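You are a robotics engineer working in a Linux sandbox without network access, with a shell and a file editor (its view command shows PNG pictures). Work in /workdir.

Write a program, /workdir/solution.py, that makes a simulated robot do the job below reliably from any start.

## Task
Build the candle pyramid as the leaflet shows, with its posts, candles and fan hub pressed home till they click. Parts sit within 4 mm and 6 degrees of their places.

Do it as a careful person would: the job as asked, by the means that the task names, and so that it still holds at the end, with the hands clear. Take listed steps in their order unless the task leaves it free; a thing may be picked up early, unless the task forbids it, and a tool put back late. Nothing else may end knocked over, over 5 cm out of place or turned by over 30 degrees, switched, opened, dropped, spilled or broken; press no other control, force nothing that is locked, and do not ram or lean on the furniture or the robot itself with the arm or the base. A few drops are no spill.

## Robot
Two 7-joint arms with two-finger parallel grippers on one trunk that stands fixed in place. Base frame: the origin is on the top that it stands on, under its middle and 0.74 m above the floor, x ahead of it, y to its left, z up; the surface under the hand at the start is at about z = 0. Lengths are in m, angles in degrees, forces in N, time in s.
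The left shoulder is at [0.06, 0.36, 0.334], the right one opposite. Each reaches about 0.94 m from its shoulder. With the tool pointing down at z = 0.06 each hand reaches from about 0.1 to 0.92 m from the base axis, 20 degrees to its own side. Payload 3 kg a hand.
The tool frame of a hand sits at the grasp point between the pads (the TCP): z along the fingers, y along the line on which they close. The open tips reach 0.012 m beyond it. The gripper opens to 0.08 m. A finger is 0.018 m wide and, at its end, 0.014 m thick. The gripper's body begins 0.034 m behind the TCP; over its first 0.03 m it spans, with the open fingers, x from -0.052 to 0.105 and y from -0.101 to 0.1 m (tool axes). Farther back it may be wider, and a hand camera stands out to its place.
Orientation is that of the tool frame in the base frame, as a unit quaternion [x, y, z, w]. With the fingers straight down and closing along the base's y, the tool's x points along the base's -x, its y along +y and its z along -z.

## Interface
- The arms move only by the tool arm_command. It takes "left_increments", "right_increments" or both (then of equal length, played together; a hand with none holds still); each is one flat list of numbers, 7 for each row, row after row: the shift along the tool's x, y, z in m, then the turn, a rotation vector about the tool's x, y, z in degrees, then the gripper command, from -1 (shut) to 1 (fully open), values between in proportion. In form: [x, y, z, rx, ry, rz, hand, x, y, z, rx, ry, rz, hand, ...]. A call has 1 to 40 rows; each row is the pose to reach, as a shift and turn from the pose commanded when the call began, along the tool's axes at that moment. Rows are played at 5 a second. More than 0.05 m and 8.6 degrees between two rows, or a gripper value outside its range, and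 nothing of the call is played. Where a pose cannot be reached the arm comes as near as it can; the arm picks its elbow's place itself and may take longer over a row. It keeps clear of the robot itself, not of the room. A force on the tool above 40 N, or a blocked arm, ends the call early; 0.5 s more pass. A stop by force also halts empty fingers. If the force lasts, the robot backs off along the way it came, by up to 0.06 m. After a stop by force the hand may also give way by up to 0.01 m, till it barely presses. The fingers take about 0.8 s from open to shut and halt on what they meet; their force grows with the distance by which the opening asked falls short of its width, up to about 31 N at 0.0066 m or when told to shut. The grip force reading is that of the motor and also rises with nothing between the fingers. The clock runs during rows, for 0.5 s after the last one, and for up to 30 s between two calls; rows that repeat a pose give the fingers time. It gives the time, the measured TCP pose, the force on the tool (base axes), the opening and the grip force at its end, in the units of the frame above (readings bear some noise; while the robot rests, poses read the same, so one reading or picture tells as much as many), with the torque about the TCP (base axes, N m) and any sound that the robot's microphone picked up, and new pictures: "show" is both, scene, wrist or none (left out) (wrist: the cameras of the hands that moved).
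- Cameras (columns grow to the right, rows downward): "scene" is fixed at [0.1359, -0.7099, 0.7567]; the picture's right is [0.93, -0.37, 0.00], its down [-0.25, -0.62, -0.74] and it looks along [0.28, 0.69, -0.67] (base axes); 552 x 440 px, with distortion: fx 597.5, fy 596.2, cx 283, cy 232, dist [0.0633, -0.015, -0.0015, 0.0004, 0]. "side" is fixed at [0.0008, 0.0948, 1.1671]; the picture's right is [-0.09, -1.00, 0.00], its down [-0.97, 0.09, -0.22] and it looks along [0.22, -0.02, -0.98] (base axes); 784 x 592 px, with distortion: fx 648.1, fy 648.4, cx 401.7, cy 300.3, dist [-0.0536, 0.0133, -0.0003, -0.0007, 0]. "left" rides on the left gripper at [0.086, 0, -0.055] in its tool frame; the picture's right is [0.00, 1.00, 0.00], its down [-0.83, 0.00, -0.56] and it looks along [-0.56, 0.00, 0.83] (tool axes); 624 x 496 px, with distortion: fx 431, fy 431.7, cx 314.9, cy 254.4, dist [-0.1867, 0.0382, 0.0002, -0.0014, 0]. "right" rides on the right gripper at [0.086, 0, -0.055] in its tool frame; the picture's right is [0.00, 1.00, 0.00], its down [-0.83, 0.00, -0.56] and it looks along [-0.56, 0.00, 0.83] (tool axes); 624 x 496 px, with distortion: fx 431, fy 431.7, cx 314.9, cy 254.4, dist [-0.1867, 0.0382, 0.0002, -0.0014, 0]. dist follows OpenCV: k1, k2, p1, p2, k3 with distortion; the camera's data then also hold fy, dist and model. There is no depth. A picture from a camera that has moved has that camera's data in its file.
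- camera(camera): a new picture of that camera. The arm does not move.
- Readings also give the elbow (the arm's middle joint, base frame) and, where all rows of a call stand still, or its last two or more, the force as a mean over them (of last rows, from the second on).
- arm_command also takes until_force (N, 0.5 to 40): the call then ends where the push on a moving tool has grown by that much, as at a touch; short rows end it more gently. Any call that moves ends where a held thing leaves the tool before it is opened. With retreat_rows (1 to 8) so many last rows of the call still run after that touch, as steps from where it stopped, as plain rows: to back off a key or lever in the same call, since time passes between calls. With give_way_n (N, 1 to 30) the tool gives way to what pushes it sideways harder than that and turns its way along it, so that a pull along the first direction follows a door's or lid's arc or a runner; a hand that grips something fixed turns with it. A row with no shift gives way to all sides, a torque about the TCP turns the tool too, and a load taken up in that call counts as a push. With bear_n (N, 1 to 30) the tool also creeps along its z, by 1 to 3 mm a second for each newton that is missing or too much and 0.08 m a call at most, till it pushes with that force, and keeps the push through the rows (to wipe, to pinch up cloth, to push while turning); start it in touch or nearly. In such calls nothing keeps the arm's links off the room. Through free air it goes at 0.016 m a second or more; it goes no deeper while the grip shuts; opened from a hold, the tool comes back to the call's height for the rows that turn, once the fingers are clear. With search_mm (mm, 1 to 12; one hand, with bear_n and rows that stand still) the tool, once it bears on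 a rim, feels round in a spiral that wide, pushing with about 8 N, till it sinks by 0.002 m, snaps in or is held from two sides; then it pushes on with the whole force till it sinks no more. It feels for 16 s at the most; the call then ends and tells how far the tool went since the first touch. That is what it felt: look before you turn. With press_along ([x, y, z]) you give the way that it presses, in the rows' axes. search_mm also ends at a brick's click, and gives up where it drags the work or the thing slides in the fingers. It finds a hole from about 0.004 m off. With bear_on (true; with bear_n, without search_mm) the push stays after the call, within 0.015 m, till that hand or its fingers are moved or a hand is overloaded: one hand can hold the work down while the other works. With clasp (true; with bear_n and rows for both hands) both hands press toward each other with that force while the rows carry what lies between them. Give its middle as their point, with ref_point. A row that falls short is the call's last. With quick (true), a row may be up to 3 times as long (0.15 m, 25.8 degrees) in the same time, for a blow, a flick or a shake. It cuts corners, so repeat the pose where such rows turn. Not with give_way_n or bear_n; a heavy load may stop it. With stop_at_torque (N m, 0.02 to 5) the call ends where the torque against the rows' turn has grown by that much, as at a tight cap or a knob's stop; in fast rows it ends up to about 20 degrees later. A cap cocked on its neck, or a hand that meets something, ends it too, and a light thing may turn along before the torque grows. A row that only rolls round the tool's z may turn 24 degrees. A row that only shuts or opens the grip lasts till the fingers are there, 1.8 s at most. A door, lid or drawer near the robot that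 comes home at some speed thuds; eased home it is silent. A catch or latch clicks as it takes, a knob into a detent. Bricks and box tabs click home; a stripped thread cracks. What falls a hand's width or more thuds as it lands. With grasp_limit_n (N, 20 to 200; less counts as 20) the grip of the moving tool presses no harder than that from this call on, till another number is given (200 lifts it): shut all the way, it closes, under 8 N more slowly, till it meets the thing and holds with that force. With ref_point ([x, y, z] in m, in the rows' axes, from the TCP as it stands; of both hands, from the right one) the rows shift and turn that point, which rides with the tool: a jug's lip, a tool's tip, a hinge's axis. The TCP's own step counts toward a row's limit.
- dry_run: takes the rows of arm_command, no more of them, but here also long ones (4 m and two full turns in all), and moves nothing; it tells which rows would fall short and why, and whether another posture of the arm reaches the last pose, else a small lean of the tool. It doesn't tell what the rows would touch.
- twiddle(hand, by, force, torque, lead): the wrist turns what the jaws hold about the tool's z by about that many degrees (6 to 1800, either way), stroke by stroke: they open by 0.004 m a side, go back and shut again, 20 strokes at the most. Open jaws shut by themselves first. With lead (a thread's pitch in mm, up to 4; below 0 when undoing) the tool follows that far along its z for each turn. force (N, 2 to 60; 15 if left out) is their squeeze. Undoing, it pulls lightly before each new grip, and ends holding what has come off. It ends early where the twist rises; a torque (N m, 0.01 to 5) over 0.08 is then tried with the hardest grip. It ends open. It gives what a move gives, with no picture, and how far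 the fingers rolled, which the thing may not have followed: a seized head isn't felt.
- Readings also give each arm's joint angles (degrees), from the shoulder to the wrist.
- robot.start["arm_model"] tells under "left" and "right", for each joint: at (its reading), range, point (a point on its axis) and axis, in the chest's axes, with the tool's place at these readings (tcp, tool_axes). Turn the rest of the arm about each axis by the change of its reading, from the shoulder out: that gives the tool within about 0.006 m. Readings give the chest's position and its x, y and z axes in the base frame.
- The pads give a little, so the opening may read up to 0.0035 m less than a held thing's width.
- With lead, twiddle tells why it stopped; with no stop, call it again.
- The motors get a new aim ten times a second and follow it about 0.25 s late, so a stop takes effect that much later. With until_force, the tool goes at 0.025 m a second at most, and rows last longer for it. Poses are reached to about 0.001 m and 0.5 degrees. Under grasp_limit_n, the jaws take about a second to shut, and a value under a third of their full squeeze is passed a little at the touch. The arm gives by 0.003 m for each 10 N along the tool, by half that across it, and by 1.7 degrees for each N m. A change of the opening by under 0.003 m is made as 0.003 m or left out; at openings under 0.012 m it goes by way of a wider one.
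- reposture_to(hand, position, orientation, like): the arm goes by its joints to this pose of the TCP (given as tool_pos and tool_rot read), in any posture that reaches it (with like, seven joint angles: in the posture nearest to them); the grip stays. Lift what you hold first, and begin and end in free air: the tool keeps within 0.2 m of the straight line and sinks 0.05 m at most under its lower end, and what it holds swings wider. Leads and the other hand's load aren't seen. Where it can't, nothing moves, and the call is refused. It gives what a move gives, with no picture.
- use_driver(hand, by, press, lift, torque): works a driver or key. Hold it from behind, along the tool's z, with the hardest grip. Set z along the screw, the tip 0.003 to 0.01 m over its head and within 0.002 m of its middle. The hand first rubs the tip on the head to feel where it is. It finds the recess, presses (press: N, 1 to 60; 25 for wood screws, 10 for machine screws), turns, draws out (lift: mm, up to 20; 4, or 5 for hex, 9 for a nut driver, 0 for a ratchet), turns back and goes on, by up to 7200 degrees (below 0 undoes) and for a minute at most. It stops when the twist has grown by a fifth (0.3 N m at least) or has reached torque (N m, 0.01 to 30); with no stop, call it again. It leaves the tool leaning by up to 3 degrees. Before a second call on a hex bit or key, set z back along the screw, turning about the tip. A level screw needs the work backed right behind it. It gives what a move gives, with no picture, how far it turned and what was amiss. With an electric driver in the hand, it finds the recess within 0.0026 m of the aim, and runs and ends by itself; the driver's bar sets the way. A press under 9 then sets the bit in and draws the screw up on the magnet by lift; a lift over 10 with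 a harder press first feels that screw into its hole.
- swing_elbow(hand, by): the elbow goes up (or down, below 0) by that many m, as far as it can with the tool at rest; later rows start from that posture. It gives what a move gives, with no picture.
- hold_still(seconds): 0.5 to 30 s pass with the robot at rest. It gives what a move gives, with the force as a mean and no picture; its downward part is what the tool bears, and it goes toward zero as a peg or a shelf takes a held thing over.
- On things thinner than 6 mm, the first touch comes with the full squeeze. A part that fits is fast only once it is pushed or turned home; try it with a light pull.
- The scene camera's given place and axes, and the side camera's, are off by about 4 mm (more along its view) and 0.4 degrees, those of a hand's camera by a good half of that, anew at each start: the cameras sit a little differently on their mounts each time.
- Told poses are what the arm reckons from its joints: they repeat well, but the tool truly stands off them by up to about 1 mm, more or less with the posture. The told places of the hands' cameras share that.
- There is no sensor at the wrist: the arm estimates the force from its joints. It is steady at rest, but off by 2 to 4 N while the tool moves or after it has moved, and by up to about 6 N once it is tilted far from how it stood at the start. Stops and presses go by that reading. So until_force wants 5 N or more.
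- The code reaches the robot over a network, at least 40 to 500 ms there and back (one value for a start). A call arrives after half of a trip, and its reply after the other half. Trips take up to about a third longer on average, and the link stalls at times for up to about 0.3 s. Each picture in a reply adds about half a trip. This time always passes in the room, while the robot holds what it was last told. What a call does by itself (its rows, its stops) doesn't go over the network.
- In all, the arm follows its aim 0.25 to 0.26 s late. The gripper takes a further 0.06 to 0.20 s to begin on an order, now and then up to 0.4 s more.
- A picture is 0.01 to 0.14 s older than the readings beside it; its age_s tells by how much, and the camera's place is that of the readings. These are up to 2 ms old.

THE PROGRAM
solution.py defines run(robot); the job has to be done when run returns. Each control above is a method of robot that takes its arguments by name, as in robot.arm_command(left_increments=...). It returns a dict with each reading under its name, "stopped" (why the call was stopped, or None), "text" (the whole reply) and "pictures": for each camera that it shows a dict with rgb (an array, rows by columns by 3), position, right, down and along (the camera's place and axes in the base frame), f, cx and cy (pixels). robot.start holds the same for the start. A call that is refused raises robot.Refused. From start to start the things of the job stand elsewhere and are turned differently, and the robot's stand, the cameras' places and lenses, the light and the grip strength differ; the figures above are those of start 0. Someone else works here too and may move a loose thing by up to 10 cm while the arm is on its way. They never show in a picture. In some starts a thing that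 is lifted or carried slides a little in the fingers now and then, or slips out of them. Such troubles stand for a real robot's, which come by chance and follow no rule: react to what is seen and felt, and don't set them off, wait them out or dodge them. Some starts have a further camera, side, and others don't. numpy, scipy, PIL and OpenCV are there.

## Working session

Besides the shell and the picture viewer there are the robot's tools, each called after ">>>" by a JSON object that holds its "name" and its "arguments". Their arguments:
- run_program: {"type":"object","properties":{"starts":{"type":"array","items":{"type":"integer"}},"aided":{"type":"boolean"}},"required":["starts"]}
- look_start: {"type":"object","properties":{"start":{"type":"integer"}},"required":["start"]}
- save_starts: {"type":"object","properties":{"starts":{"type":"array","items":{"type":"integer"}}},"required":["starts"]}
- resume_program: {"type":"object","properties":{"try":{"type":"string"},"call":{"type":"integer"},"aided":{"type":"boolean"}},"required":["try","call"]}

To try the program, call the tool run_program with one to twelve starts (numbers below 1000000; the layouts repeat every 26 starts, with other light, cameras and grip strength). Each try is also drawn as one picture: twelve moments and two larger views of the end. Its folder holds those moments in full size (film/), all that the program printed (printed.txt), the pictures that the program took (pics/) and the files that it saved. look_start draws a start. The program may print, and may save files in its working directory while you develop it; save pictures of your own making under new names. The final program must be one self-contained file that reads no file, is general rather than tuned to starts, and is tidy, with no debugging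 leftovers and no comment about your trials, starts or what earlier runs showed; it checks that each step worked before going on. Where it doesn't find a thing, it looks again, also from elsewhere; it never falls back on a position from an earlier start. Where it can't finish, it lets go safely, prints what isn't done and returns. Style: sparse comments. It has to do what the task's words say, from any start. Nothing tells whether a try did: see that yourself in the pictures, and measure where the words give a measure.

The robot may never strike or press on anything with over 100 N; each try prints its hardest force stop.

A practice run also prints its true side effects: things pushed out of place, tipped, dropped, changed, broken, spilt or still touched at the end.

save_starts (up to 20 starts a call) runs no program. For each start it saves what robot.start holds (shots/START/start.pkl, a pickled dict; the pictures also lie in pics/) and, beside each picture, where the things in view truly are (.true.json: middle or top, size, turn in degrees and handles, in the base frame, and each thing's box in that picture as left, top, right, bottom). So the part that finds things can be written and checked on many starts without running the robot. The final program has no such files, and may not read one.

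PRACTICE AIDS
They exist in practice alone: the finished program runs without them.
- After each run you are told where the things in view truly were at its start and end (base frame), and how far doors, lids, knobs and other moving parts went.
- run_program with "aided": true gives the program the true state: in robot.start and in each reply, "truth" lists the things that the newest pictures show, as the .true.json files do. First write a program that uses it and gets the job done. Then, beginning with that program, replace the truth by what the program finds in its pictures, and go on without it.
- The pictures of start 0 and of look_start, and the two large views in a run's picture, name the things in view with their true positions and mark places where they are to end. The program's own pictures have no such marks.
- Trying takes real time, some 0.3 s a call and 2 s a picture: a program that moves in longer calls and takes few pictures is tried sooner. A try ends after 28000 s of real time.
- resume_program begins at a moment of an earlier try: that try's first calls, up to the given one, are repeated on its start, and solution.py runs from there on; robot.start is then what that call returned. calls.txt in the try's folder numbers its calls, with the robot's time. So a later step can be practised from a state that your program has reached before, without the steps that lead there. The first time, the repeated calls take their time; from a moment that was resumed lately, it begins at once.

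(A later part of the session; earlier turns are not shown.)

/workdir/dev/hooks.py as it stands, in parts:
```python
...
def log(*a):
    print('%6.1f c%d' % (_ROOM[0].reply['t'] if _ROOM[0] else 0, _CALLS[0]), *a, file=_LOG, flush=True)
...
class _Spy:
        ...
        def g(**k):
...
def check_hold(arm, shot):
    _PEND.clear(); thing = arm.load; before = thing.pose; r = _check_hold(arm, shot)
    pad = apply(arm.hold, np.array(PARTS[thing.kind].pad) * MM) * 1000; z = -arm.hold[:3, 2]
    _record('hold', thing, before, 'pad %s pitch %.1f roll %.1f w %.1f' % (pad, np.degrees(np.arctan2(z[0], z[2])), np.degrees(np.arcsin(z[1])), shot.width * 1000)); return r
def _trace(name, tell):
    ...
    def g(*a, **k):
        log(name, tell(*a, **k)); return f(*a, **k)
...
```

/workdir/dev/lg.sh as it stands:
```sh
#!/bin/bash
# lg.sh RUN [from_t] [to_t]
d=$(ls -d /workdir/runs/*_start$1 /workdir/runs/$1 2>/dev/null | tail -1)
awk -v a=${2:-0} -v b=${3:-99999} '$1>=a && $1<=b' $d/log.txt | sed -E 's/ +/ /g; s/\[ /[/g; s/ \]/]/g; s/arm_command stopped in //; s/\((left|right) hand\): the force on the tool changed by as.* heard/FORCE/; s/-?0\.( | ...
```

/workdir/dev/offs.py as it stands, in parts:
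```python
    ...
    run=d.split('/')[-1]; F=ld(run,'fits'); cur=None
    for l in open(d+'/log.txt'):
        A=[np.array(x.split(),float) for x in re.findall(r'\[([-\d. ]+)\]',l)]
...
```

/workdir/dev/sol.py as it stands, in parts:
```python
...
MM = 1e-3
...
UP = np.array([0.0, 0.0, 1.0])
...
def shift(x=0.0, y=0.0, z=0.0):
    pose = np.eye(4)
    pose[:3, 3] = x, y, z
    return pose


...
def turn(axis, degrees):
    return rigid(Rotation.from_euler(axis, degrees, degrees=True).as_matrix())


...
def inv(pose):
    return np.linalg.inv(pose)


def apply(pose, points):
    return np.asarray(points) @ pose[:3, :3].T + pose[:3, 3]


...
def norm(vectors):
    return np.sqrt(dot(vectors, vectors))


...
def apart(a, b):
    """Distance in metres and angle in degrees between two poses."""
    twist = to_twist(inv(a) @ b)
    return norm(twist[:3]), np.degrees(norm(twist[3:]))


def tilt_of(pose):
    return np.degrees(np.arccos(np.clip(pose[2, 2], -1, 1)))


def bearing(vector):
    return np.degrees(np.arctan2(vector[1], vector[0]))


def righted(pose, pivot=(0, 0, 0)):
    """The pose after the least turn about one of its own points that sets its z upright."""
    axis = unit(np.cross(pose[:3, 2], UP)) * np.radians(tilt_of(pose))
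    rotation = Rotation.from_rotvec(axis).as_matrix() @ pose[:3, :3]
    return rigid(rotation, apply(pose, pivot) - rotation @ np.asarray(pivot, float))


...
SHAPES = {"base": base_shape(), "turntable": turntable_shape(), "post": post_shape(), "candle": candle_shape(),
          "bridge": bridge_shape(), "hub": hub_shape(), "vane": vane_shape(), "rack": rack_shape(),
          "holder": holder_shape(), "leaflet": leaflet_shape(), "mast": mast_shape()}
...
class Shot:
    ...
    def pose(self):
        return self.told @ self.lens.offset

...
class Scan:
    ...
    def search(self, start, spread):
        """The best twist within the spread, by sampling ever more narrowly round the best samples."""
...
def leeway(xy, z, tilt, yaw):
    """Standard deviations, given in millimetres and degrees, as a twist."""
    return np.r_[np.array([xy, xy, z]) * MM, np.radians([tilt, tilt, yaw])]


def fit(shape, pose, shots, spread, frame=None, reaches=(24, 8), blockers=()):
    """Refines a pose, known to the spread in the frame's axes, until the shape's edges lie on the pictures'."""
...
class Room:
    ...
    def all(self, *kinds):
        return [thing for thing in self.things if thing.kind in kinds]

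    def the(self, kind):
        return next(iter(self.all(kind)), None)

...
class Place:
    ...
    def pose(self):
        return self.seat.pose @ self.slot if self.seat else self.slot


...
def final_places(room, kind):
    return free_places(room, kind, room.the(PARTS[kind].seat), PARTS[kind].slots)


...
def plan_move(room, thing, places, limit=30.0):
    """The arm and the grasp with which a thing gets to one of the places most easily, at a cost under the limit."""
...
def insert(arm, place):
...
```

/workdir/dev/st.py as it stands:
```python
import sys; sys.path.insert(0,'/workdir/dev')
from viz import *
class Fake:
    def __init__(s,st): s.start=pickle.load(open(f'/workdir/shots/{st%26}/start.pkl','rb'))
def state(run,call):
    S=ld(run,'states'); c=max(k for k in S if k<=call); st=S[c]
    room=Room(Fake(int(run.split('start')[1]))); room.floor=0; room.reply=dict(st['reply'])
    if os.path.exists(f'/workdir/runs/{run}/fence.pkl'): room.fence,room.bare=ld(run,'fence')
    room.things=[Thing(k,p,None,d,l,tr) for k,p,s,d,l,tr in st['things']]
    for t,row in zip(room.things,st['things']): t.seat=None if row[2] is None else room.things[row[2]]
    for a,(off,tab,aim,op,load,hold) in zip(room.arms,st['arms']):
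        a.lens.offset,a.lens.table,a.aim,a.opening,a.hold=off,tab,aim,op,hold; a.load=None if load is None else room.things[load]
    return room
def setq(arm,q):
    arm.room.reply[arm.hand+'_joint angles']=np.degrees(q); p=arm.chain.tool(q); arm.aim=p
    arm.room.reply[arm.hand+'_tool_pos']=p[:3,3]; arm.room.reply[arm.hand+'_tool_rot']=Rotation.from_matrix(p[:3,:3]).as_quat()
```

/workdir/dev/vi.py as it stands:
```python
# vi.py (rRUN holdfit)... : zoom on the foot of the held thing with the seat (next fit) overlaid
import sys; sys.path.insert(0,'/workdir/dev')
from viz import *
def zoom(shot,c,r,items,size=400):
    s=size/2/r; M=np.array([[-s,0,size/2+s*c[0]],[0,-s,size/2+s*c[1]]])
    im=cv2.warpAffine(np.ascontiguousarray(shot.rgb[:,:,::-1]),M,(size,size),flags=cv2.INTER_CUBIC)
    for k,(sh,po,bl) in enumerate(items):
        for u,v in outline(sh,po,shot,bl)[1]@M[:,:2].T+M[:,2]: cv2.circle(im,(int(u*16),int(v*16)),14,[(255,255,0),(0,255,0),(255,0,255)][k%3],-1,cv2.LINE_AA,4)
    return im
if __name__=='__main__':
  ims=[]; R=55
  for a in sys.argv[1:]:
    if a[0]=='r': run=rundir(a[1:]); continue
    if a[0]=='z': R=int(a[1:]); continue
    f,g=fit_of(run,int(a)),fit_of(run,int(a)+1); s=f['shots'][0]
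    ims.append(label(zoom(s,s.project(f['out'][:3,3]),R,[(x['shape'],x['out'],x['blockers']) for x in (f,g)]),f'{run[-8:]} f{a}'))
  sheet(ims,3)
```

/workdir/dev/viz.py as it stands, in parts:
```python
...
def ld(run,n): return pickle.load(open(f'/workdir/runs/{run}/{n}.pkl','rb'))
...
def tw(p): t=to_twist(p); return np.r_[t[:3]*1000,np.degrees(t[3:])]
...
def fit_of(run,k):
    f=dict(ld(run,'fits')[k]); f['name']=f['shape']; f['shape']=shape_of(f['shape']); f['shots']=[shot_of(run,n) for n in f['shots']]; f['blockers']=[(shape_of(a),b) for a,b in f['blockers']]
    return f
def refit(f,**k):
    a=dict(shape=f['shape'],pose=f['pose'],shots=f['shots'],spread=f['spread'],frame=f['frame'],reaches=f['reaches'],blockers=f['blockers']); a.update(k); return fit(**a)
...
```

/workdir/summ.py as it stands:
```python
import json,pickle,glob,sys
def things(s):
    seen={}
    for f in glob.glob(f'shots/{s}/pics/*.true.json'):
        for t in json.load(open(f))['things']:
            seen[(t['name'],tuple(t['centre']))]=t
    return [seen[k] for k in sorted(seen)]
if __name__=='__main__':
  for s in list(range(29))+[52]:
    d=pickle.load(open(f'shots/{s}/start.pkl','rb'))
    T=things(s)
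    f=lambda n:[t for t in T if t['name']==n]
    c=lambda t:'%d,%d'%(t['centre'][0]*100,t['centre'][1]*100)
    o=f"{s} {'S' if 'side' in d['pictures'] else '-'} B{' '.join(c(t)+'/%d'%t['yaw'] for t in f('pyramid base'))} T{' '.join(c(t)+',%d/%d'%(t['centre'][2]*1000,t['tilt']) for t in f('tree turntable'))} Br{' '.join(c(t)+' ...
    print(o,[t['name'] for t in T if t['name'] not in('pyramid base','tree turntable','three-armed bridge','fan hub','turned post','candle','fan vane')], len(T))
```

```bash
cd /workdir && cat > /tmp/a.py <<'E'
import sys; sys.path.insert(0,'/workdir/dev')
from viz import *
rows=[]
for d in sorted(glob.glob('runs/015_*')+glob.glob('runs/017_*')+glob.glob('runs/020_*')):
    run=d.split('/')[-1]; F=ld(run,'fits'); first=False
    for k,f in enumerate(F):
        if f['kind']=='vane' and f['who']=='still_there': first=True
        if f['kind']=='vane' and f['who']=='hold' and first:
            first=False
            T=f['frame']; h=inv(f['out'])@T  # pads in the vane frame
            s=ld(run,'s%03d'%f['shots'][0])
            y=h[:3,1]*np.sign(h[1,1]); z=-h[:3,2]
            rows.append((h[0,3]*1000,h[1,3]*1000,h[2,3]*1000,np.degrees(-y[0]),np.degrees(y[2]),np.degrees(np.arctan2(z[0],z[2])),s['width']*1000,np.sign(h[1,1]),f['q'],int(run.split('start')[1])))
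rows=np.array(sorted(rows)); np.set_printoptions(precision=1,threshold=10000)
print('padx pady padz yaw roll pitch width az q'); print(rows)
E
python /tmp/a.py
```

```text
padx pady padz yaw roll pitch width az q
[[  4.    0.3  10.7  -0.    0.2   2.8  11.3  -1.    0.7  72. ]
 [  4.1  -0.4  12.1   0.3  -0.2   1.4  11.4  -1.    0.7  54. ]
 [  4.3  -0.1  10.7   0.1  -0.4   1.8  11.4   1.    0.4  57. ]
 [  4.6   0.3   9.8  -0.1  -0.6   3.6  11.5  -1.    0.6  72. ]
 [  4.8   0.1  12.5   0.1   0.3   3.   11.3  -1.    0.7  80. ]
 [  4.9  -0.5  12.5   0.4  -0.1   5.4  11.4  -1.    0.7  53. ]
 [  4.9   0.   14.2   0.6  -1.6  14.7  11.2  -1.    0.6  88. ]
 [  5.    0.   11.6   0.1   1.1   2.   11.3  -1.    0.7  57. ]
 [  5.    0.   13.2  -0.2   0.9   3.2  11.2  -1.    0.7  80. ]
 [  5.   -0.1   9.6  -0.2   0.9  -1.1  11.2  -1.    0.6  80. ]
 [  5.1  -0.1  11.8  -0.    0.2  -0.5  11.4  -1.    0.5  57. ]
 [  5.1  -0.1  12.8   0.2   0.1   1.   11.6   1.    0.6  57. ]
 [  5.1  -0.   14.3   0.1   1.3   0.4  11.4   1.    0.6  80. ]
 [  5.2  -0.3  12.1   0.1   0.7   0.5  11.2  -1.    0.6  80. ]
 [  5.3  -0.5  14.9   0.5  -0.5   3.2  11.2  -1.    0.7  53. ]
 [  5.3  -0.   12.1   0.1   0.9   0.5  11.5  -1.    0.7  82. ]
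 [  5.4  -0.1  13.1   0.    0.3  -0.1  11.2  -1.    0.6  80. ]
 [  5.4  -0.5  11.1  -0.4  -0.7  -8.2  11.5  -1.    0.7  88. ]
 [  5.5  -0.   13.4   0.1   0.2   3.4  11.2  -1.    0.7  80. ]
 [  5.5  -0.3   9.3  -0.   -0.2   2.2  11.4  -1.    0.7  80. ]
 [  5.5  -0.1  14.8   0.1   0.3   2.9  11.4  -1.    0.7  54. ]
 [  5.5  -0.5  10.9  -0.   -0.5   3.5  11.3  -1.    0.7  88. ]
 [  5.5  -0.1  12.9  -0.    0.5  -0.1  11.2  -1.    0.6  80. ]
 [  5.5   0.4  13.5  -0.    1.4   3.   11.5  -1.    0.7  87. ]
 [  5.6  -0.1  13.5   0.    1.5   4.9  11.5  -1.    0.6  82. ]
 [  5.6   0.1  13.5   1.7   0.8 -40.4  11.5  -1.    0.8  82. ]
 [  5.6   0.   15.8   0.2  -0.7   2.4  11.7   1.    0.6 101. ]
 [  5.6  -0.    9.9   0.1   0.1   2.9  11.6  -1.    0.7  54. ]
 [  5.7  -0.1  13.    0.1   0.2   2.6  11.2  -1.    0.7  82. ]
 [  5.7  -0.   14.6  -0.    0.   52.    6.5   1.    0.   88. ]
 [  5.7  -0.4  10.9   0.1   0.4   3.   11.3  -1.    0.7  88. ]
 [  5.7  -0.1  14.2   0.1   1.9  -0.3  11.8   1.    0.6  82. ]
 [  5.7  -0.3  12.6  -0.1  -0.3  -0.5  11.4  -1.    0.6  80. ]
 [  5.7  -0.4   9.7  -0.1   0.4   2.3  11.5  -1.    0.7  53. ]
 [  5.7  -0.1  13.2   0.1  -0.2   1.5  11.5   1.    0.6  82. ]
 [  5.7  -0.1  12.2  -0.    0.   -0.4  11.6  -1.    0.6  54. ]
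 [  5.8   0.   14.3   0.2  -2.    2.3  11.7   1.    0.6 101. ]
 [  5.8  -0.4  12.1   0.3   0.6   2.9  11.5  -1.    0.7  53. ]
 [  5.9  -0.1  13.2  -0.1   0.1  -0.2  11.3  -1.    0.6  80. ]
 [  5.9   0.4  12.2  -0.    0.9  -0.6  11.5  -1.    0.6  87. ]
 [  6.   -0.1  12.7   0.    1.3   2.4  11.5  -1.    0.7  82. ]
 [  6.   -0.1  12.6   0.    1.3   2.6  11.5  -1.    0.7  82. ]
 [  6.   -0.1  14.1  -0.5   0.   -0.2  11.8  -1.    0.6  87. ]
 [  6.1  -0.3  13.4   0.3  -0.8   3.8  11.3  -1.    0.7  80. ]
 [  6.4  -0.1  12.8   0.1   0.1   0.2  11.6  -1.    0.6  54. ]
 [  6.4   0.4  13.   -0.    0.7  -0.5  11.8  -1.    0.6  87. ]
 [  6.4  -0.5  10.1   0.1  -0.1   3.   11.5  -1.    0.7  88. ]
 [  6.6  -0.4  12.2   0.2   0.4   2.8  11.7  -1.    0.7  53. ]
 [  6.8   0.5  13.6  -0.1   1.1   1.9  11.8  -1.    0.7  87. ]
 [  6.8   0.3  12.7   0.1   1.9   1.2  11.8  -1.    0.7  87. ]
 [  7.2   0.   20.2   0.9  -0.3  57.   11.7   1.    0.6 101. ]]
```

```bash
cd /workdir && cat > /tmp/a.py <<'E'
import sys; sys.path.insert(0,'/workdir/dev')
from viz import *
import collections
Q=collections.defaultdict(list)
for d in sorted(glob.glob('runs/017_*')+glob.glob('runs/020_*')):
    run=d.split('/')[-1]; F=ld(run,'fits')
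    for k,f in enumerate(F):
        if f['who']=='hold':
            T=f['frame']; h=inv(T)@f['before']; z=-h[:3,2]; p=np.degrees(np.arctan2(z[0],z[2]))
            a=apart(inv(f['before'])@T,inv(f['out'])@T)
            if a[0]>.003 or a[1]>4: print(run,k,f['kind'],'pitch %.0f'%p,'stay %.2f best %.2f'%(f['all'][0][0],f['q']),'%.1f %.1f'%(a[0]*1000,a[1]))
            else: Q[f['kind'],int(round(p/15)*15)].append(f['q'])
for k in sorted(Q): print(k,len(Q[k]),np.percentile(Q[k],[0,10,50]))
E
python /tmp/a.py
```

```text
017_start78 66 candle pitch -45 stay 0.67 best 0.67 1.8 4.1
017_start78 75 candle pitch -59 stay 0.60 best 0.74 3.1 9.1
017_start88 65 candle pitch -45 stay 0.65 best 0.76 2.1 8.9
020_start101 95 vane pitch -3 stay 0.61 best 0.61 0.4 4.1
020_start101 101 vane pitch -30 stay 0.48 best 0.59 5.0 27.0
020_start78 68 candle pitch -44 stay 0.59 best 0.71 2.8 16.4
020_start78 79 candle pitch -61 stay 0.48 best 0.55 1.8 8.9
020_start78 110 candle pitch -51 stay 0.58 best 0.72 2.8 12.5
020_start78 111 candle pitch -63 stay 0.60 best 0.70 4.5 17.4
020_start78 112 candle pitch -46 stay 0.55 best 0.74 2.7 10.7
020_start80 153 vane pitch 0 stay 0.71 best 0.71 3.8 2.2
020_start80 172 vane pitch 0 stay 0.63 best 0.63 3.5 1.4
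020_start82 167 vane pitch 0 stay 0.63 best 0.63 0.5 5.1
020_start82 194 vane pitch -45 stay 0.81 best 0.81 0.5 5.0
020_start88 67 candle pitch -45 stay 0.63 best 0.77 1.7 9.2
020_start88 143 vane pitch 0 stay 0.70 best 0.70 3.0 3.0
020_start88 179 vane pitch -15 stay 0.67 best 0.67 2.0 6.9
020_start88 189 vane pitch -30 stay 0.01 best 0.05 3.8 22.0
020_start94 88 candle pitch -59 stay 0.61 best 0.73 2.0 9.5
020_start94 121 candle pitch -48 stay 0.52 best 0.75 2.0 10.4
020_start94 126 candle pitch -58 stay 0.60 best 0.74 2.1 10.3
020_start94 127 candle pitch -48 stay 0.51 best 0.70 2.1 9.6
020_start94 130 candle pitch -58 stay 0.62 best 0.75 2.1 10.5
020_start94 133 candle pitch -47 stay 0.45 best 0.72 2.1 10.3
('bridge', -45) 6 [0.57 0.58 0.59]
('bridge', -30) 3 [0.57 0.57 0.58]
('bridge', -15) 3 [0.51 0.52 0.53]
('bridge', 0) 15 [0.48 0.49 0.51]
('bridge', 15) 3 [0.43 0.43 0.43]
('candle', -60) 89 [0.51 0.64 0.72]
('candle', -45) 35 [0.59 0.64 0.71]
('candle', 0) 46 [0.65 0.67 0.72]
('candle', 15) 55 [0.65 0.71 0.75]
('hub', 0) 15 [0.62 0.63 0.65]
('hub', 15) 3 [0.71 0.72 0.75]
('post', -30) 3 [0.45 0.46 0.46]
('post', 0) 75 [0.42 0.51 0.59]
('post', 15) 6 [0.52 0.53 0.55]
('post', 30) 6 [0.52 0.55 0.59]
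('turntable', 0) 25 [0.59 0.6  0.65]
('turntable', 15) 7 [0.57 0.57 0.58]
('vane', -60) 2 [0.56 0.56 0.59]
('vane', -45) 2 [0.78 0.79 0.8 ]
('vane', -15) 2 [0.62 0.62 0.64]
('vane', 0) 142 [0.52 0.58 0.64]
('vane', 15) 3 [0.61 0.61 0.62]
```

```bash
cd /workdir && cat > /tmp/a.py <<'E'
import sys,re; sys.path.insert(0,'/workdir/dev')
from viz import *
np.set_printoptions(precision=1)
for d in sorted(glob.glob('runs/017_*')+glob.glob('runs/020_*')):
    run=d.split('/')[-1]; F=ld(run,'fits'); first=False
    takes=[l for l in open(d+'/log.txt') if 'TAKE vane' in l]; n=0
    for k,f in enumerate(F):
        if f['kind']=='vane' and f['who']=='still_there': first=True; g=f; n+=1
        if f['kind']=='vane' and f['who']=='hold' and first:
            first=False
            T=f['frame']; h=inv(f['out'])@T; h0=inv(f['before'])@T
            c=apply(g['out'],SHAPES['vane'].corners); loc=SHAPES['vane'].corners
            print(run[-5:],k,'low peg %.1f blade %.1f'%(c[loc[:,0]<11,2].min()*1000,c[loc[:,0]>50,2].min()*1000),Rotation.from_matrix(g['out'][:3,:3]).as_euler('ZYX',degrees=True)[1:],'d',(h-h0)[:3,3]*1000,'pitch %.1f'%tw(inv(h0)@h)[4],re.sub(' +',' ',takes[n-1].split('cost')[1].split('open')[0]))
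E
python /tmp/a.py
```

```text
Traceback (most recent call last):
  File "/tmp/a.py", line 13, in <module>
    print(run[-5:],k,'low peg %.1f blade %.1f'%(c[loc[:,0]<11,2].min()*1000,c[loc[:,0]>50,2].min()*1000),Rotation.from_matrix(g['out'][:3,:3]).as_euler('ZYX',degrees=True)[1:],'d',(h-h0)[:3,3]*1000,'pitch %.1f'%tw(inv(h0)@h)[4],re.sub(' +',' ',takes[n-1].split('cost')[1].split('open')[0]))
                                                                            ~~~~~~~~~~~~~~~~~~~~^^
ValueError: zero-size array to reduction operation minimum which has no identity
```

```bash
cd /workdir && sed -i "s/loc=SHAPES\['vane'\].corners/loc=SHAPES['vane'].corners*1000/" /tmp/a.py && python /tmp/a.py
```

```text
art80 87 low peg 14.5 blade 18.6 [1.8 0.1] d [-0.3 -0.1 -0.1] pitch 0.1  0.5 grasp [ 5.8 -0. 16. ] [ -0. 0. 180.] 
art80 96 low peg -1.1 blade -1.0 [ 10.7 -29.6] d [-0.3 -0.   0.4] pitch -3.4  0.9 grasp [ 5.8 -2. 15.7] [ -0. 0. -160.7] 
art80 105 low peg 14.7 blade 19.0 [1.7 0.1] d [-0.4 -0.1  0.1] pitch 0.1  0.8 grasp [ 5.8 -0. 16. ] [ -0. 0. 180.] 
art80 114 low peg -1.2 blade 24.5 [ -6.5 -28.7] d [-1.   0.1 -0.5] pitch -3.0  1.2 grasp [ 5.8 -1.9 15.7] [ 0. 0. -161.4] 
art80 127 low peg -1.3 blade -0.6 [ 10.4 -29.5] d [-0.8  0.   0.2] pitch -3.2  2.7 grasp [ 5.8 -2. 15.7] [ 0. 0. -160.8] 
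art87 93 low peg 14.4 blade 18.8 [1.6 0.5] d [ 0.6  0.4 -0. ] pitch 0.5  0.2 grasp [ 5.8 -0. 16. ] [ -0. 0. 180.] 
art87 102 low peg 13.8 blade 18.7 [1.3 0.3] d [ 0.1  0.4 -0.8] pitch 0.6  0.3 grasp [ 5.8 -0. 16. ] [ -0. 0. 180.] 
art87 111 low peg -1.2 blade -0.9 [ 10.6 -29.7] d [1.  0.5 0.6] pitch -1.9  0.5 grasp [ 5.8 -2. 15.7] [ -0. 0. -160.7] 
art87 120 low peg -1.3 blade -0.8 [ 10.5 -29.5] d [-0.3  0.4  0.5] pitch -3.0  0.6 grasp [ 5.8 -2. 15.7] [ 0. 0. -160.9] 
art87 129 low peg -1.7 blade -1.5 [ 10.7 -29.9] d [ 0.2 -0.1  1.1] pitch 0.2  1.8 grasp [ 5.8 -2. 15.7] [ 0. 0. -160.5] 
art87 138 low peg -0.8 blade -0.5 [ 10.6 -28.8] d [ 1.   0.3 -0.3] pitch -1.2  2.7 grasp [ 5.8 -0.9 15.9] [ 0. 0. -171.3] 
rt101 83 low peg -2.5 blade -1.8 [ 10.4 -29.4] d [-0.   0.   1.3] pitch 2.3  1.1 grasp [ 5.8 -2. 15.7] [180. 0. 160.9] 
rt101 92 low peg -1.8 blade -1.2 [ 10.5 -29.9] d [-0.2  0.   2.8] pitch 2.4  2.1 grasp [ 5.8 -2. 15.7] [180. 0. 160.3] 
rt101 101 low peg -1.9 blade -1.1 [ 10.3 -29.5] d [0.1 0.  5. ] pitch 27.0  7.8 grasp [ 8. -5.7 15.7] [171.8 -39.4 146. ] 
art80 87 low peg 14.5 blade 18.7 [1.8 0. ] d [ 0.1 -0.1  0.2] pitch 0.2  0.6 grasp [ 5.8 -0. 16. ] [ -0. 0. 180.] 
art80 96 low peg 14.2 blade 18.6 [1.7 0.1] d [-0.1 -0.3 -0.4] pitch 0.5  0.9 grasp [ 5.8 -0. 16. ] [ -0. 0. 180.] 
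art80 105 low peg -1.0 blade -0.9 [ 10.7 -29.7] d [ 0.3 -0.3  0.4] pitch -3.8  1.3 grasp [ 5.8 -2. 15.7] [ -0. 0. -160.8] 
art80 114 low peg -1.3 blade 24.4 [ -6.7 -28.1] d [-0.6 -0.3 -0.9] pitch -0.5  1.7 grasp [ 5.8 -1.9 15.7] [ 0. 0. -161.8] 
art80 153 low peg -1.5 blade -0.6 [ 10.3 -29.9] d [-0.3 -0.3 -3.7] pitch -2.2  3.3 grasp [ 5.8 -2. 15.7] [ 0. 0. -160.4] 
art80 172 low peg -1.1 blade -0.5 [ 10.4 -29.7] d [-0.8 -0.1 -3.4] pitch 1.1  3.7 grasp [ 5.6 -2.8 15.4] [ -26.7 8.9 -162.8] 
art80 233 low peg -1.2 blade -0.5 [ 10.3 -29.1] d [-0.7 -0.   1.3] pitch 0.4  2.6 grasp [ 5.8 -1.9 15.7] [180. 0. 161.2] 
art82 131 low peg -1.2 blade -0.7 [ 10.5 -29.6] d [-0.1 -0.1  0. ] pitch -2.6  0.4 grasp [ 5.8 -2. 15.7] [ 0. 0. -160.7] 
art82 140 low peg -1.2 blade -1.0 [ 10.6 -29.4] d [ 0.2 -0.1 -0.3] pitch -2.4  0.9 grasp [ 5.8 -2. 15.7] [ 0. 0. -161.] 
art82 149 low peg -1.6 blade -0.7 [ 10.2 -29.7] d [-0.1 -0.1  0.2] pitch 1.5  1.1 grasp [ 5.8 -2. 15.7] [180. 0. 160.7] 
art82 158 low peg -1.8 blade -1.1 [ 10.2 -27.8] d [-0.5 -0.  -0.9] pitch -0.5  2.1 grasp [ 5.8 -0.9 15.9] [ -0. 0. -171.7] 
art82 167 low peg -1.1 blade -0.9 [ 10.6 -30.1] d [-0.2 -0.1  0.5] pitch -4.9  3.6 grasp [ 5.8 -3. 15.2] [ 0. 0. -149.8] 
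art82 194 low peg -1.1 blade -1.0 [ 10.7 -29.2] d [-0.2  0.1  0.5] pitch -4.6  7.9 grasp [ 3.7 -2.5 14.5] [ -25.8 -38.2 -142. ] 
art82 199 low peg -1.3 blade -1.0 [ 10.6 -29.4] d [ 0.2 -0.1 -0.4] pitch -2.6  2.4 grasp [ 5.8 -2. 15.7] [ 0. 0. -160.9] 
art82 204 low peg -1.4 blade -0.7 [ 10.4 -29.3] d [-0.1 -0.1  1.2] pitch -0.3  2.9 grasp [ 5.8 -1.9 15.7] [180. 0. 161.1] 
art88 143 low peg -1.8 blade -1.3 [ 10.5 -30.2] d [ 0.6 -0.5 -2.9] pitch -3.0  0.4 grasp [ 5.8 -2. 15.6] [ 0. 0. -160.2] 
art88 152 low peg -1.4 blade -0.9 [ 10.5 -29.7] d [-0.1 -0.4 -2.1] pitch -3.0  0.6 grasp [ 5.8 -2. 15.7] [ -0. 0. -160.7] 
art88 161 low peg -1.3 blade 20.4 [ -6.2 -17.6] d [-0.9  0.   1.2] pitch 0.3  2.0 grasp [ 6.6 -1.2 15.8] [ 3. 14.7 -168.3] 
art88 170 low peg -1.7 blade -1.1 [ 10.4 -29.5] d [-0.3 -0.5 -2.1] pitch -3.5  2.8 grasp [ 5.8 -2. 15.7] [ -0. 0. -160.9] 
art88 179 low peg -1.7 blade -1.2 [ 10.5 -29.8] d [-0.4 -0.5 -1.9] pitch -6.8  6.6 grasp [ 5. -1.7 15.6] [ 8.1 -18.8 -160. ] 
art88 189 low peg -1.5 blade -0.4 [ 10.1 -28.5] d [-2.6 -0.  -2.7] pitch 22.0  7.5 grasp [ 9.6 -4.6 18.9] [177.6 -32.7 157.9] 
```

```bash
cd /workdir
cat > /tmp/p.py <<'E'
import sys; sys.path.insert(0,'/workdir/dev')
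from t_plan import *
import cProfile,pstats
room=state('020_start101',10**6)
S=ld('020_start101','states')
for c in sorted(S):
    r=state('020_start101',c)
    if r.the('hub').done: room=r; break
th=[t for t in room.all('vane') if not t.done]
P=final_places(room,'vane')
def f():
    for t in th[:3]:
        print([round(float(plan_move(room,t,[p],6).cost),1) for p in P])
cProfile.run('f()','/tmp/prof'); pstats.Stats('/tmp/prof').sort_stats('cumtime').print_stats(16)
E
python /tmp/p.py | cut -c1-150
```

```text
[1.3, 2.1, 1.0, 0.9, 0.9, 1.4]
[2.1, 2.7, 3.1, 1.9, 1.6, 2.1]
[6.0, 6.0, 6.0, 6.0, 6.0, 6.0]
Thu Dec 24 05:37:15 2026    /tmp/prof

         2120385 function calls (2120380 primitive calls) in 15.693 seconds

   Ordered by: cumulative time
   List reduced from 199 to 16 due to restriction <16>

   ncalls  tottime  percall  cumtime  percall filename:lineno(function)
        1    0.000    0.000   15.694   15.694 {built-in method builtins.exec}
        1    0.000    0.000   15.694   15.694 <string>:1(<module>)
        1    0.002    0.002   15.694   15.694 /tmp/p.py:11(f)
       18    0.066    0.004   15.691    0.872 /workdir/dev/sol.py:1367(plan_move)
    13309    0.155    0.000   13.885    0.001 /workdir/dev/sol.py:1333(effort)
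    13253    0.133    0.000   13.741    0.001 /workdir/dev/sol.py:1349(to_take)
    15422    3.049    0.000    9.225    0.001 /workdir/dev/sol.py:801(hand_gaps)
    26324    2.556    0.000    4.862    0.000 /workdir/dev/sol.py:781(box_gaps)
      671    3.123    0.005    3.487    0.005 /workdir/dev/sol.py:816(link_gaps)
   105296    1.920    0.000    1.920    0.000 /workdir/dev/sol.py:784(<genexpr>)
      671    0.340    0.001    0.879    0.001 /workdir/dev/sol.py:708(postures)
       36    0.001    0.000    0.779    0.022 /workdir/dev/sol.py:1327(__init__)
       72    0.437    0.006    0.779    0.011 /workdir/dev/sol.py:792(__init__)
       18    0.125    0.007    0.613    0.034 /workdir/dev/sol.py:1305(grasps)
    15063    0.036    0.000    0.552    0.000 /workdir/dev/sol.py:49(inv)
   125525    0.516    0.000    0.516    0.000 {method 'reduce' of 'numpy.ufunc' objects}
```

```bash
cd /workdir && cat > /tmp/a.py <<'E'
import sys,re; sys.path.insert(0,'/workdir/dev')
from viz import *
np.set_printoptions(precision=1)
for run in ['020_start80','020_start82','017_start87']:
    F=ld(run,'fits'); n=0
    for k,f in enumerate(F):
        if f['kind']=='hub' and f['who']=='check_seat' or f['kind']=='hub' and f['who']=='<genexpr>':
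            n+=1
            if n%3: continue
            f=fit_of(run,k); s=f['shots'][0]; p=f['out']; st=shift(z=.1895-p[2,3])@righted(p)
            a=fit(f['shape'],st,f['shots'],leeway(1.5,.7,.3,4),shift(*st[:3,3]),(24,8),f['blockers'])
            vs=[(SHAPES[kk],a.pose@q) for kk,q in f['name'] if kk=='vane'] if not isinstance(f['name'],str) else []
            st=shift(z=.1895-a.pose[2,3])@righted(a.pose)
            b=fit(SHAPES['hub'],st,f['shots'],leeway(1.5,.7,.3,4),shift(*st[:3,3]),(8,),f['blockers']+vs)
            print(run[-2:],k,len(vs),'d%3.0f'%(norm(s.eye-p[:3,3])*1000),*['| %s t%.1f y%.1f q%.2f'%(x[:3,3]*1000,tilt_of(x),bearing(x[:3,0]),q) for x,q in((p,f['q']),(a.pose,a.quality),(b.pose,b.quality))])
E
python /tmp/a.py
```

```text
80 92 1 d195 | [386.3  -2.8 189.6] t0.5 y90.9 q0.66 | [386.2  -2.8 189.5] t0.4 y91.0 q0.65 | [386.2  -2.8 189.7] t0.1 y90.5 q0.72
80 101 2 d197 | [385.7  -2.3 189. ] t0.7 y90.9 q0.52 | [385.6  -2.4 189.1] t0.6 y91.0 q0.51 | [385.5  -2.6 189.4] t0.2 y90.6 q0.68
80 110 3 d194 | [385.3  -1.9 189.1] t1.1 y90.8 q0.40 | [385.1  -2.  189.2] t0.2 y90.7 q0.39 | [385.   -2.1 189.3] t0.2 y90.5 q0.66
80 120 3 d153 | [385.2  -1.8 189. ] t1.7 y90.6 q0.42 | [385.   -1.8 189.5] t0.3 y90.7 q0.35 | [384.9  -1.8 189.7] t0.2 y90.2 q0.63
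80 126 3 d154 | [385.3  -2.3 188.9] t1.8 y86.6 q0.40 | [385.   -2.3 189.8] t0.2 y86.1 q0.38 | [385.   -2.3 189.7] t0.2 y86.3 q0.61
80 132 3 d154 | [385.2  -2.1 188.9] t1.6 y86.1 q0.38 | [384.8  -2.2 189.7] t0.2 y85.5 q0.34 | [384.8  -2.2 189.6] t0.2 y85.7 q0.58
80 138 3 d154 | [385.4  -2.  188.8] t1.7 y84.7 q0.39 | [385.1  -2.1 189.8] t0.2 y84.2 q0.38 | [385.1  -2.  189.7] t0.2 y84.3 q0.57
80 144 3 d195 | [384.7  -2.2 190. ] t2.0 y84.1 q0.49 | [384.1  -2.7 188.2] t0.8 y83.9 q0.45 | [384.4  -2.6 189.5] t0.0 y83.7 q0.56
80 149 4 d194 | [384.1  -1.6 189.3] t1.5 y84.9 q0.46 | [383.9  -1.5 189.5] t0.3 y84.7 q0.43 | [384.   -1.6 189.8] t0.2 y84.6 q0.65
80 159 4 d152 | [384.7  -1.1 189.2] t1.7 y84.9 q0.31 | [384.7  -1.6 190.2] t0.2 y84.7 q0.29 | [384.4  -1.4 189.6] t0.2 y84.5 q0.50
80 165 4 d153 | [384.9  -1.9 188.6] t1.7 y83.8 q0.33 | [385.2  -2.3 190.3] t0.2 y83.9 q0.31 | [384.9  -2.2 189.6] t0.1 y83.7 q0.47
80 174 5 d196 | [385.5  -3.2 188.3] t1.0 y83.6 q0.42 | [385.8  -3.4 189. ] t0.6 y83.3 q0.39 | [385.8  -3.4 189.5] t0.0 y83.3 q0.00
80 180 5 d153 | [385.5  -4.7 189.2] t1.9 y83.3 q0.40 | [386.4  -2.1 190.8] t0.3 y82.7 q0.35 | [386.3  -2.5 189.8] t0.1 y83.0 q0.53
80 186 5 d153 | [387.   -2.5 190.9] t1.8 y83.9 q0.42 | [386.6  -3.  189.8] t0.1 y83.4 q0.35 | [386.7  -3.2 189.8] t0.1 y83.4 q0.51
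80 192 5 d152 | [387.2  -2.9 191. ] t1.9 y83.8 q0.41 | [387.   -3.9 189.2] t0.5 y83.5 q0.35 | [386.9  -3.8 189.7] t0.1 y83.1 q0.54
80 198 5 d153 | [386.1  -3.3 191.7] t2.4 y83.7 q0.43 | [385.7  -4.3 189.1] t0.8 y84.0 q0.37 | [385.6  -4.1 189.8] t0.1 y83.2 q0.57
80 204 5 d152 | [386.1  -3.6 191.1] t2.2 y83.4 q0.42 | [385.6  -4.4 188.9] t0.7 y84.0 q0.35 | [385.6  -4.1 189.8] t0.1 y83.2 q0.56
80 210 5 d153 | [386.5  -3.4 192.1] t2.6 y83.1 q0.42 | [386.   -4.5 189.1] t0.7 y83.4 q0.35 | [386.   -4.4 189.9] t0.1 y82.5 q0.53
80 216 5 d195 | [386.8  -3.5 191.3] t2.2 y85.0 q0.35 | [386.   -3.9 189.3] t0.7 y85.2 q0.35 | [387.3  -3.3 189.5] t0.0 y86.4 q0.15
80 222 5 d153 | [386.7  -3.3 191.7] t2.4 y85.2 q0.42 | [386.3  -4.5 188.9] t0.7 y85.6 q0.35 | [386.2  -4.2 189.7] t0.1 y84.7 q0.54
80 228 5 d152 | [386.2  -2.4 192.2] t2.8 y85.3 q0.40 | [385.9  -4.1 189.2] t0.9 y85.4 q0.34 | [385.9  -3.9 189.8] t0.1 y84.3 q0.52
80 238 6 d175 | [387.4  -2.2 189.2] t0.9 y86.2 q0.43 | [387.3  -2.1 188.8] t0.7 y86.2 q0.43 | [386.9  -2.2 189.9] t0.0 y86.1 q0.74
80 244 6 d325 | [386.2  -2.2 189.1] t0.2 y86.3 q0.56 | [386.2  -2.2 189.2] t0.2 y86.3 q0.56 | [386.   -2.1 189.3] t0.0 y86.4 q0.55
80 250 6 d325 | [386.2  -2.2 189.3] t0.2 y86.3 q0.59 | [386.2  -2.2 189.3] t0.1 y86.3 q0.59 | [386.   -2.1 189.3] t0.0 y86.4 q0.54
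82 136 1 d194 | [447.4  75.9 189.9] t0.5 y-1.5 q0.64 | [447.4  75.9 189.9] t0.4 y-1.5 q0.64 | [447.4  75.9 189.9] t0.2 y-2.1 q0.73
82 145 2 d194 | [447.5  75.9 189.7] t1.0 y-1.0 q0.55 | [447.5  75.9 189.7] t0.8 y-1.0 q0.55 | [447.2  76.2 190. ] t0.3 y-1.2 q0.74
82 154 3 d167 | [446.8  76.  189.8] t1.5 y-1.7 q0.54 | [446.5  76.2 190.2] t0.4 y-2.0 q0.52 | [446.5  76.1 190. ] t0.3 y-2.0 q0.80
82 163 4 d193 | [447.4  76.2 189.5] t1.6 y-0.1 q0.50 | [447.2  76.3 189.7] t0.1 y-0.3 q0.47 | [447.2  76.2 189.7] t0.2 y-0.6 q0.71
82 173 4 d155 | [447.   75.7 189.1] t1.1 y-0.2 q0.37 | [447.  76. 190.] t0.2 y-0.6 q0.36 | [447.   76.  189.9] t0.1 y-0.6 q0.68
82 179 4 d155 | [446.8  75.1 189.1] t0.9 y-0.2 q0.37 | [446.9  75.9 190. ] t0.3 y-0.8 q0.36 | [446.9  75.9 189.8] t0.1 y-0.8 q0.68
82 185 4 d156 | [446.6  75.4 189.2] t1.2 y-0.5 q0.37 | [446.6  75.9 189.9] t0.2 y-1.0 q0.35 | [446.6  75.9 189.8] t0.1 y-0.9 q0.68
82 190 5 d193 | [447.6  75.9 189.9] t0.9 y1.2 q0.40 | [447.2  75.8 189.8] t0.2 y1.1 q0.40 | [447.3  76.  190.2] t0.2 y0.7 q0.61
82 209 6 d172 | [448.4  75.6 189.6] t0.7 y1.2 q0.46 | [448.5  75.3 189.1] t0.4 y1.2 q0.47 | [448.5  75.8 190. ] t0.1 y0.9 q0.74
82 215 6 d325 | [448.6  75.5 190.1] t0.3 y1.2 q0.61 | [448.6  75.6 190.1] t0.3 y1.2 q0.61 | [448.6  75.6 190. ] t0.1 y0.8 q0.58
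82 221 6 d325 | [448.6  75.5 190.1] t0.3 y1.2 q0.63 | [448.6  75.5 190.1] t0.3 y1.2 q0.63 | [448.6  75.6 190. ] t0.1 y0.9 q0.58
87 98 1 d192 | [597.2 -74.1 189.3] t0.7 y-79.9 q0.64 | [597.2 -74.  189.4] t0.5 y-79.9 q0.64 | [597.2 -74.  189.5] t0.1 y-80.0 q0.73
87 107 2 d190 | [596.6 -73.9 189.1] t0.8 y-79.4 q0.53 | [596.5 -73.8 189.3] t0.3 y-79.5 q0.54 | [596.5 -73.8 189.3] t0.2 y-79.7 q0.72
87 116 3 d192 | [596.6 -73.7 188.5] t0.8 y-79.1 q0.45 | [596.6 -73.8 189. ] t0.2 y-79.2 q0.45 | [596.7 -73.7 189.1] t0.1 y-79.6 q0.69
87 125 4 d191 | [596.9 -74.4 189.8] t1.1 y-79.7 q0.43 | [596.7 -74.2 190. ] t0.6 y-79.6 q0.42 | [596.7 -74.3 190. ] t0.2 y-79.8 q0.65
87 134 5 d198 | [596.4 -74.6 188.1] t0.6 y-79.4 q0.41 | [596.3 -74.9 188.5] t0.5 y-79.2 q0.41 | [596.3 -75.3 188.9] t0.1 y-79.4 q0.65
87 143 6 d191 | [596.6 -75.4 187.8] t0.4 y-79.4 q0.36 | [596.8 -75.3 188.1] t0.4 y-79.4 q0.36 | [597.1 -75.1 189.3] t0.0 y-79.6 q0.59
87 149 6 d325 | [597.3 -75.1 189.9] t0.6 y-79.3 q0.57 | [597.3 -75.1 189.9] t0.4 y-79.3 q0.57 | [597.1 -74.9 190.1] t0.0 y-79.5 q0.57
87 155 6 d325 | [597.3 -75.1 190. ] t0.4 y-79.3 q0.60 | [597.3 -75.1 190. ] t0.4 y-79.3 q0.60 | [597.1 -74.9 190.1] t0.0 y-79.5 q0.57
```

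```bash
cd /workdir && cat > /tmp/a.py <<'E'
import sys,re; sys.path.insert(0,'/workdir/dev')
from viz import *
np.set_printoptions(precision=1)
for d in sorted(glob.glob('runs/020_*')):
    run=d.split('/')[-1]; F=ld(run,'fits')
    for l in open(d+'/log.txt'):
        A=[np.array(x.split(),float) for x in re.findall(r'\[([-\d. ]+)\]',l)]
        if 'TAKE' in l: n=0; kin=None
        if 'PUT' in l: kind=l.split()[4]; yaw=A[1][0]; pos=A[0]
        m=re.search(r'f(\d+) hold',l)
        if m:
            k=int(m[1]); pitch=float(l.split('pitch')[1].split()[0])
            if kin is None: kin=inv(F[k]['frame'])@F[k]['before']
        if ' off ' in l and kind=='candle' and pitch>-20 and F[k+1]['kind']=='base':
            n+=1
            h,f=fit_of(run,k),fit_of(run,k+1); p=f['out']; st=shift(z=-p[2,3])@righted(p); T=h['frame']; y=T[:3,1]; x=np.cross(UP,y); B=np.array([x,y,UP])
            vs=[(SHAPES[kk],p@q) for kk,q in f['name'] if kk!='base']
            b=fit(SHAPES['base'],st,f['shots'],leeway(2.5,.7,.1,1.5),None,(8,),f['blockers']+vs)
            hole=apply(inv(p),pos*MM); dh=B@(apply(b.pose,hole)-apply(p,hole))*1000
            g=refit(h,pose=T@kin,spread=np.r_[.6*MM,.5*MM,1.5*MM,np.radians([1.5,3,1])])
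            df=B@(g.pose-h['out'])[:3,3]*1000; dk=B@(T@kin-h['out'])[:3,3]*1000
            o=B@turn('z',yaw)[:3,:3]@A[0][:3]
            print(run[-3:],n,'p%3.0f'%pitch,'off',o,'dhole',dh,'dfoot',df,'kin',dk,'new',(o+df-dh)[:2])
E
python /tmp/a.py
```

```text
101 1 p  0 off [ 0.5 -0.1  2.1] dhole [-0.  -0.   0.1] dfoot [ 0.  -0.   0.1] kin [-0.4 -0.   0.1] new [ 0.6 -0.1]
101 1 p  1 off [ 0.1 -0.1  1.5] dhole [-0.1 -0.   0. ] dfoot [0.1 0.  0.1] kin [-1.1  0.2  1.4] new [ 0.3 -0.1]
t78 1 p  0 off [0.7 0.2 1.6] dhole [-0.1  0.   0. ] dfoot [-0.1  0.  -0.2] kin [-0.9  0.4 -0.9] new [0.7 0.2]
t78 1 p 16 off [-0.3 -0.6  1.9] dhole [0.1 0.  0.1] dfoot [0.1 0.  0.2] kin [0.4 0.2 0.2] new [-0.3 -0.6]
t80 1 p  2 off [ 0.4 -0.3  9.5] dhole [ 0.  -0.   0.1] dfoot [-0.  -0.  -0.1] kin [-1.9  0.2  0. ] new [ 0.4 -0.3]
t80 2 p  2 off [-0.4  0.9 11.8] dhole [ 0.  -0.   0.1] dfoot [-0.1  0.  -0.2] kin [-2.3  0.1 -0.1] new [-0.6  0.9]
t80 3 p  2 off [ 1.3 -0.5  1.9] dhole [-0. -0.  0.] dfoot [-0.1 -0.  -0.2] kin [-2.4  0.1 -0.2] new [ 1.2 -0.5]
t80 1 p -0 off [-0.3 -0.1  1.9] dhole [-0.   0.   0.1] dfoot [ 0.1 -0.   0.3] kin [0.7 0.3 0.3] new [-0.1 -0.1]
t80 1 p 17 off [0.6 0.1 1.6] dhole [-0.2  0.  -0.1] dfoot [-0.1 -0.  -0. ] kin [-1.9  0.2  0.2] new [0.8 0.1]
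t82 1 p  1 off [-0.5 -0.2 11.4] dhole [-0.1  0.   0. ] dfoot [0.1 0.  0.2] kin [-0.2  0.1  0.9] new [-0.3 -0.2]
t82 2 p  1 off [0.3 0.5 1.2] dhole [-0.1  0.   0. ] dfoot [0.1 0.  0.2] kin [-0.2  0.1  1. ] new [0.5 0.5]
t82 1 p  0 off [0.1 0.2 2.5] dhole [-0.  -0.   0.1] dfoot [-0.1  0.  -0.4] kin [-1.5 -0.5  0.4] new [0.  0.2]
t82 1 p 16 off [ 0.3 -0.6 12.7] dhole [-0.1 -0.   0. ] dfoot [-0.2 -0.  -0. ] kin [ 1.  -0.7  0.2] new [ 0.1 -0.6]
t82 2 p 16 off [ 0.4 -0.4 11.9] dhole [-0.1 -0.   0. ] dfoot [-0.1  0.   0.1] kin [ 1.  -0.7  0.2] new [ 0.3 -0.4]
t82 3 p 16 off [ 0.1  0.1 12. ] dhole [-0.1 -0.   0. ] dfoot [-0.1  0.   0.1] kin [ 0.8 -0.7  0.2] new [0.1 0.1]
t82 4 p 16 off [-1.5  0.4 13. ] dhole [-0.1 -0.   0. ] dfoot [-0.2 -0.   0. ] kin [ 0.7 -0.7  0.2] new [-1.6  0.4]
t82 5 p 16 off [ 0.7  1.1 12. ] dhole [-0.1  0.   0. ] dfoot [-0.2 -0.  -0. ] kin [ 0.7 -0.6  0.2] new [0.5 1.1]
t82 6 p 16 off [-0.4 -1.2 12.8] dhole [-0.1  0.   0. ] dfoot [-0.5 -0.1 -0.3] kin [ 0.6 -0.6  0.2] new [-0.8 -1.3]
t82 7 p 17 off [ 0.4  0.1 12.4] dhole [-0. -0.  0.] dfoot [-0.3 -0.  -0. ] kin [ 0.5 -0.5  0.2] new [0.1 0.1]
t82 8 p 17 off [ 0.6 -0.2 12.2] dhole [-0. -0.  0.] dfoot [-0.4 -0.  -0.1] kin [ 0.4 -0.5  0.2] new [ 0.3 -0.2]
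t82 9 p 17 off [ 0.6 -0.4 12.3] dhole [-0. -0.  0.] dfoot [-0.3 -0.  -0.1] kin [ 0.4 -0.6  0.3] new [ 0.3 -0.4]
t82 10 p 17 off [-2.1  0.1 12.9] dhole [-0. -0.  0.] dfoot [-0.3 -0.  -0. ] kin [ 0.2 -0.6  0.1] new [-2.3  0.1]
t82 11 p 17 off [ 0.   1.2 12.3] dhole [-0. -0.  0.] dfoot [-0.2 -0.  -0. ] kin [ 0.2 -0.6  0.1] new [-0.2  1.3]
t82 12 p 17 off [ 1.1 -1.2 12.7] dhole [-0. -0.  0.] dfoot [-0.3 -0.  -0. ] kin [ 0.1 -0.6  0.1] new [ 0.8 -1.2]
t82 13 p 17 off [-0.1 -0.3 12.4] dhole [-0.1 -0.   0. ] dfoot [-0.4 -0.  -0.1] kin [ 0.1 -0.5  0.2] new [-0.4 -0.3]
t82 14 p 17 off [ 0.5 -0.1 11.8] dhole [-0.1  0.   0. ] dfoot [-0.4 -0.  -0.1] kin [-0.2 -0.6  0.2] new [ 0.2 -0.2]
t82 15 p 17 off [ 1.   0.4 10.5] dhole [-0.1 -0.   0. ] dfoot [-0.3 -0.  -0.1] kin [-0.3 -0.7  0.2] new [0.7 0.4]
t82 16 p 18 off [-1.4 -0.6 13.2] dhole [-0.1 -0.   0.1] dfoot [-0.4 -0.  -0.1] kin [-0.6 -0.7  0.2] new [-1.8 -0.7]
t82 17 p 18 off [ 0.3  1.7 12.2] dhole [-0.1 -0.   0. ] dfoot [-0.7 -0.1 -0.4] kin [-0.6 -0.7  0.2] new [-0.3  1.6]
t82 18 p 18 off [-0.3 -1.3 13.1] dhole [-0.1 -0.   0. ] dfoot [-0.4 -0.  -0.1] kin [-0.7 -0.7  0.2] new [-0.6 -1.3]
t82 19 p 18 off [-1.  -0.7 12.5] dhole [-0.1 -0.  -0. ] dfoot [-0.2  0.   0.1] kin [-0.6 -0.5  0.4] new [-1.  -0.6]
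t82 20 p 18 off [ 1.6  0.4 10. ] dhole [-0.1 -0.  -0. ] dfoot [-0.5 -0.  -0.2] kin [-0.8 -0.5  0.2] new [1.3 0.4]
t82 21 p 18 off [ 0.7 -0.3  2.4] dhole [-0.1 -0.  -0. ] dfoot [-0.6 -0.  -0.3] kin [-1.2 -0.4  0.2] new [ 0.3 -0.3]
t88 1 p  1 off [-0.  -0.5 10. ] dhole [ 0.1 -0.   0.1] dfoot [-0.1 -0.  -0.1] kin [-1.   0.4 -0.9] new [-0.2 -0.5]
t88 2 p  1 off [-0.2 -0.4  1.6] dhole [0.1 0.  0.1] dfoot [-0.1 -0.  -0.2] kin [-1.7  0.4 -0.9] new [-0.4 -0.5]
t88 1 p 16 off [ 0.9 -0.   1.9] dhole [0.1 0.1 0.1] dfoot [-0.3 -0.  -0.1] kin [0.1 0.3 0.1] new [ 0.6 -0.1]
t94 1 p 16 off [1.  0.2 2.3] dhole [-0.1 -0.  -0. ] dfoot [-0.1  0.   0. ] kin [0.3 0.5 0. ] new [1.  0.2]
t94 1 p 16 off [ 0.3 -0.6  1.3] dhole [ 0. -0.  0.] dfoot [-0.1 -0.   0. ] kin [0.  0.3 0.1] new [ 0.2 -0.6]
```

```bash
cd /workdir && grep -n "calibrate" runs/020_start82/log.txt | cut -c1-220; dev/lg.sh 020_start82 | grep -E "hold candle" | sed -n '8,12p'; python dev/vi.py r020_start82 z45 66 68 70 r020_start80 70 r020_start88 59 r020_start101 49
```

```text
11:  36.1 c24 calibrate q0.81 [85. 80. 77. 82.] [449.   76.6   0.1] [90.2  0.   0. ] lens [1.15, 0.33, 3.02, -0.26, 0.09, -0.12]
14:  51.2 c31 calibrate q0.82 [81. 82. 81. 82.] [448.2  74.7  -0. ] [90.1  0.  -0. ] lens [2.92, -0.08, -0.02, 0.11, 0.24, 0.03]
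19:  88.5 c39 calibrate q0.80 [80. 81. 79. 80. 80. 80. 79. 81.] [447.9  74.8   0.1] [90.1  0.  -0. ] lens [2.43, -0.62, -0.18, 0.05, 0.28, 0.05]
24: 111.0 c50 calibrate q0.80 [82. 79. 77. 82. 80. 81. 80. 83.] [448.8  76.8   0.3] [90.2  0.  -0. ] lens [1.34, 0.97, 3.06, -0.2, 0.07, -0.16]
 486.6 c211 f67 hold candle [61] q0.82 d [0.6 1.4 -0.3 0.5 0.3 -0.1] -> pad [-1.1 0.3 3.6] pitch 15.0 roll 0.6 w 13.3
 490.9 c213 f68 hold candle [62] q0.79 d [0 -0.1 0 -0.4 0.5 -0.1] -> pad [-1.6 0.3 3.7] pitch 15.6 roll 0.5 w 13.3
 502.8 c217 f70 hold candle [63] q0.73 d [0 -0.2 0 -0.3 0.2 -0.1] -> pad [-1.8 0.3 3.7] pitch 15.9 roll 0.4 w 13.3
 507.2 c220 f72 hold candle [64] q0.71 d [0 -0.1 0 -0.1 0.1 0] -> pad [-1.9 0.3 3.7] pitch 16.0 roll 0.4 w 13.3
 511.5 c223 f74 hold candle [65] q0.73 d [-0.1 -0.1 -0.1 -0.1 0.2 -0.1] -> pad [-1.9 0.3 3.8] pitch 16.2 roll 0.4 w 13.3
```

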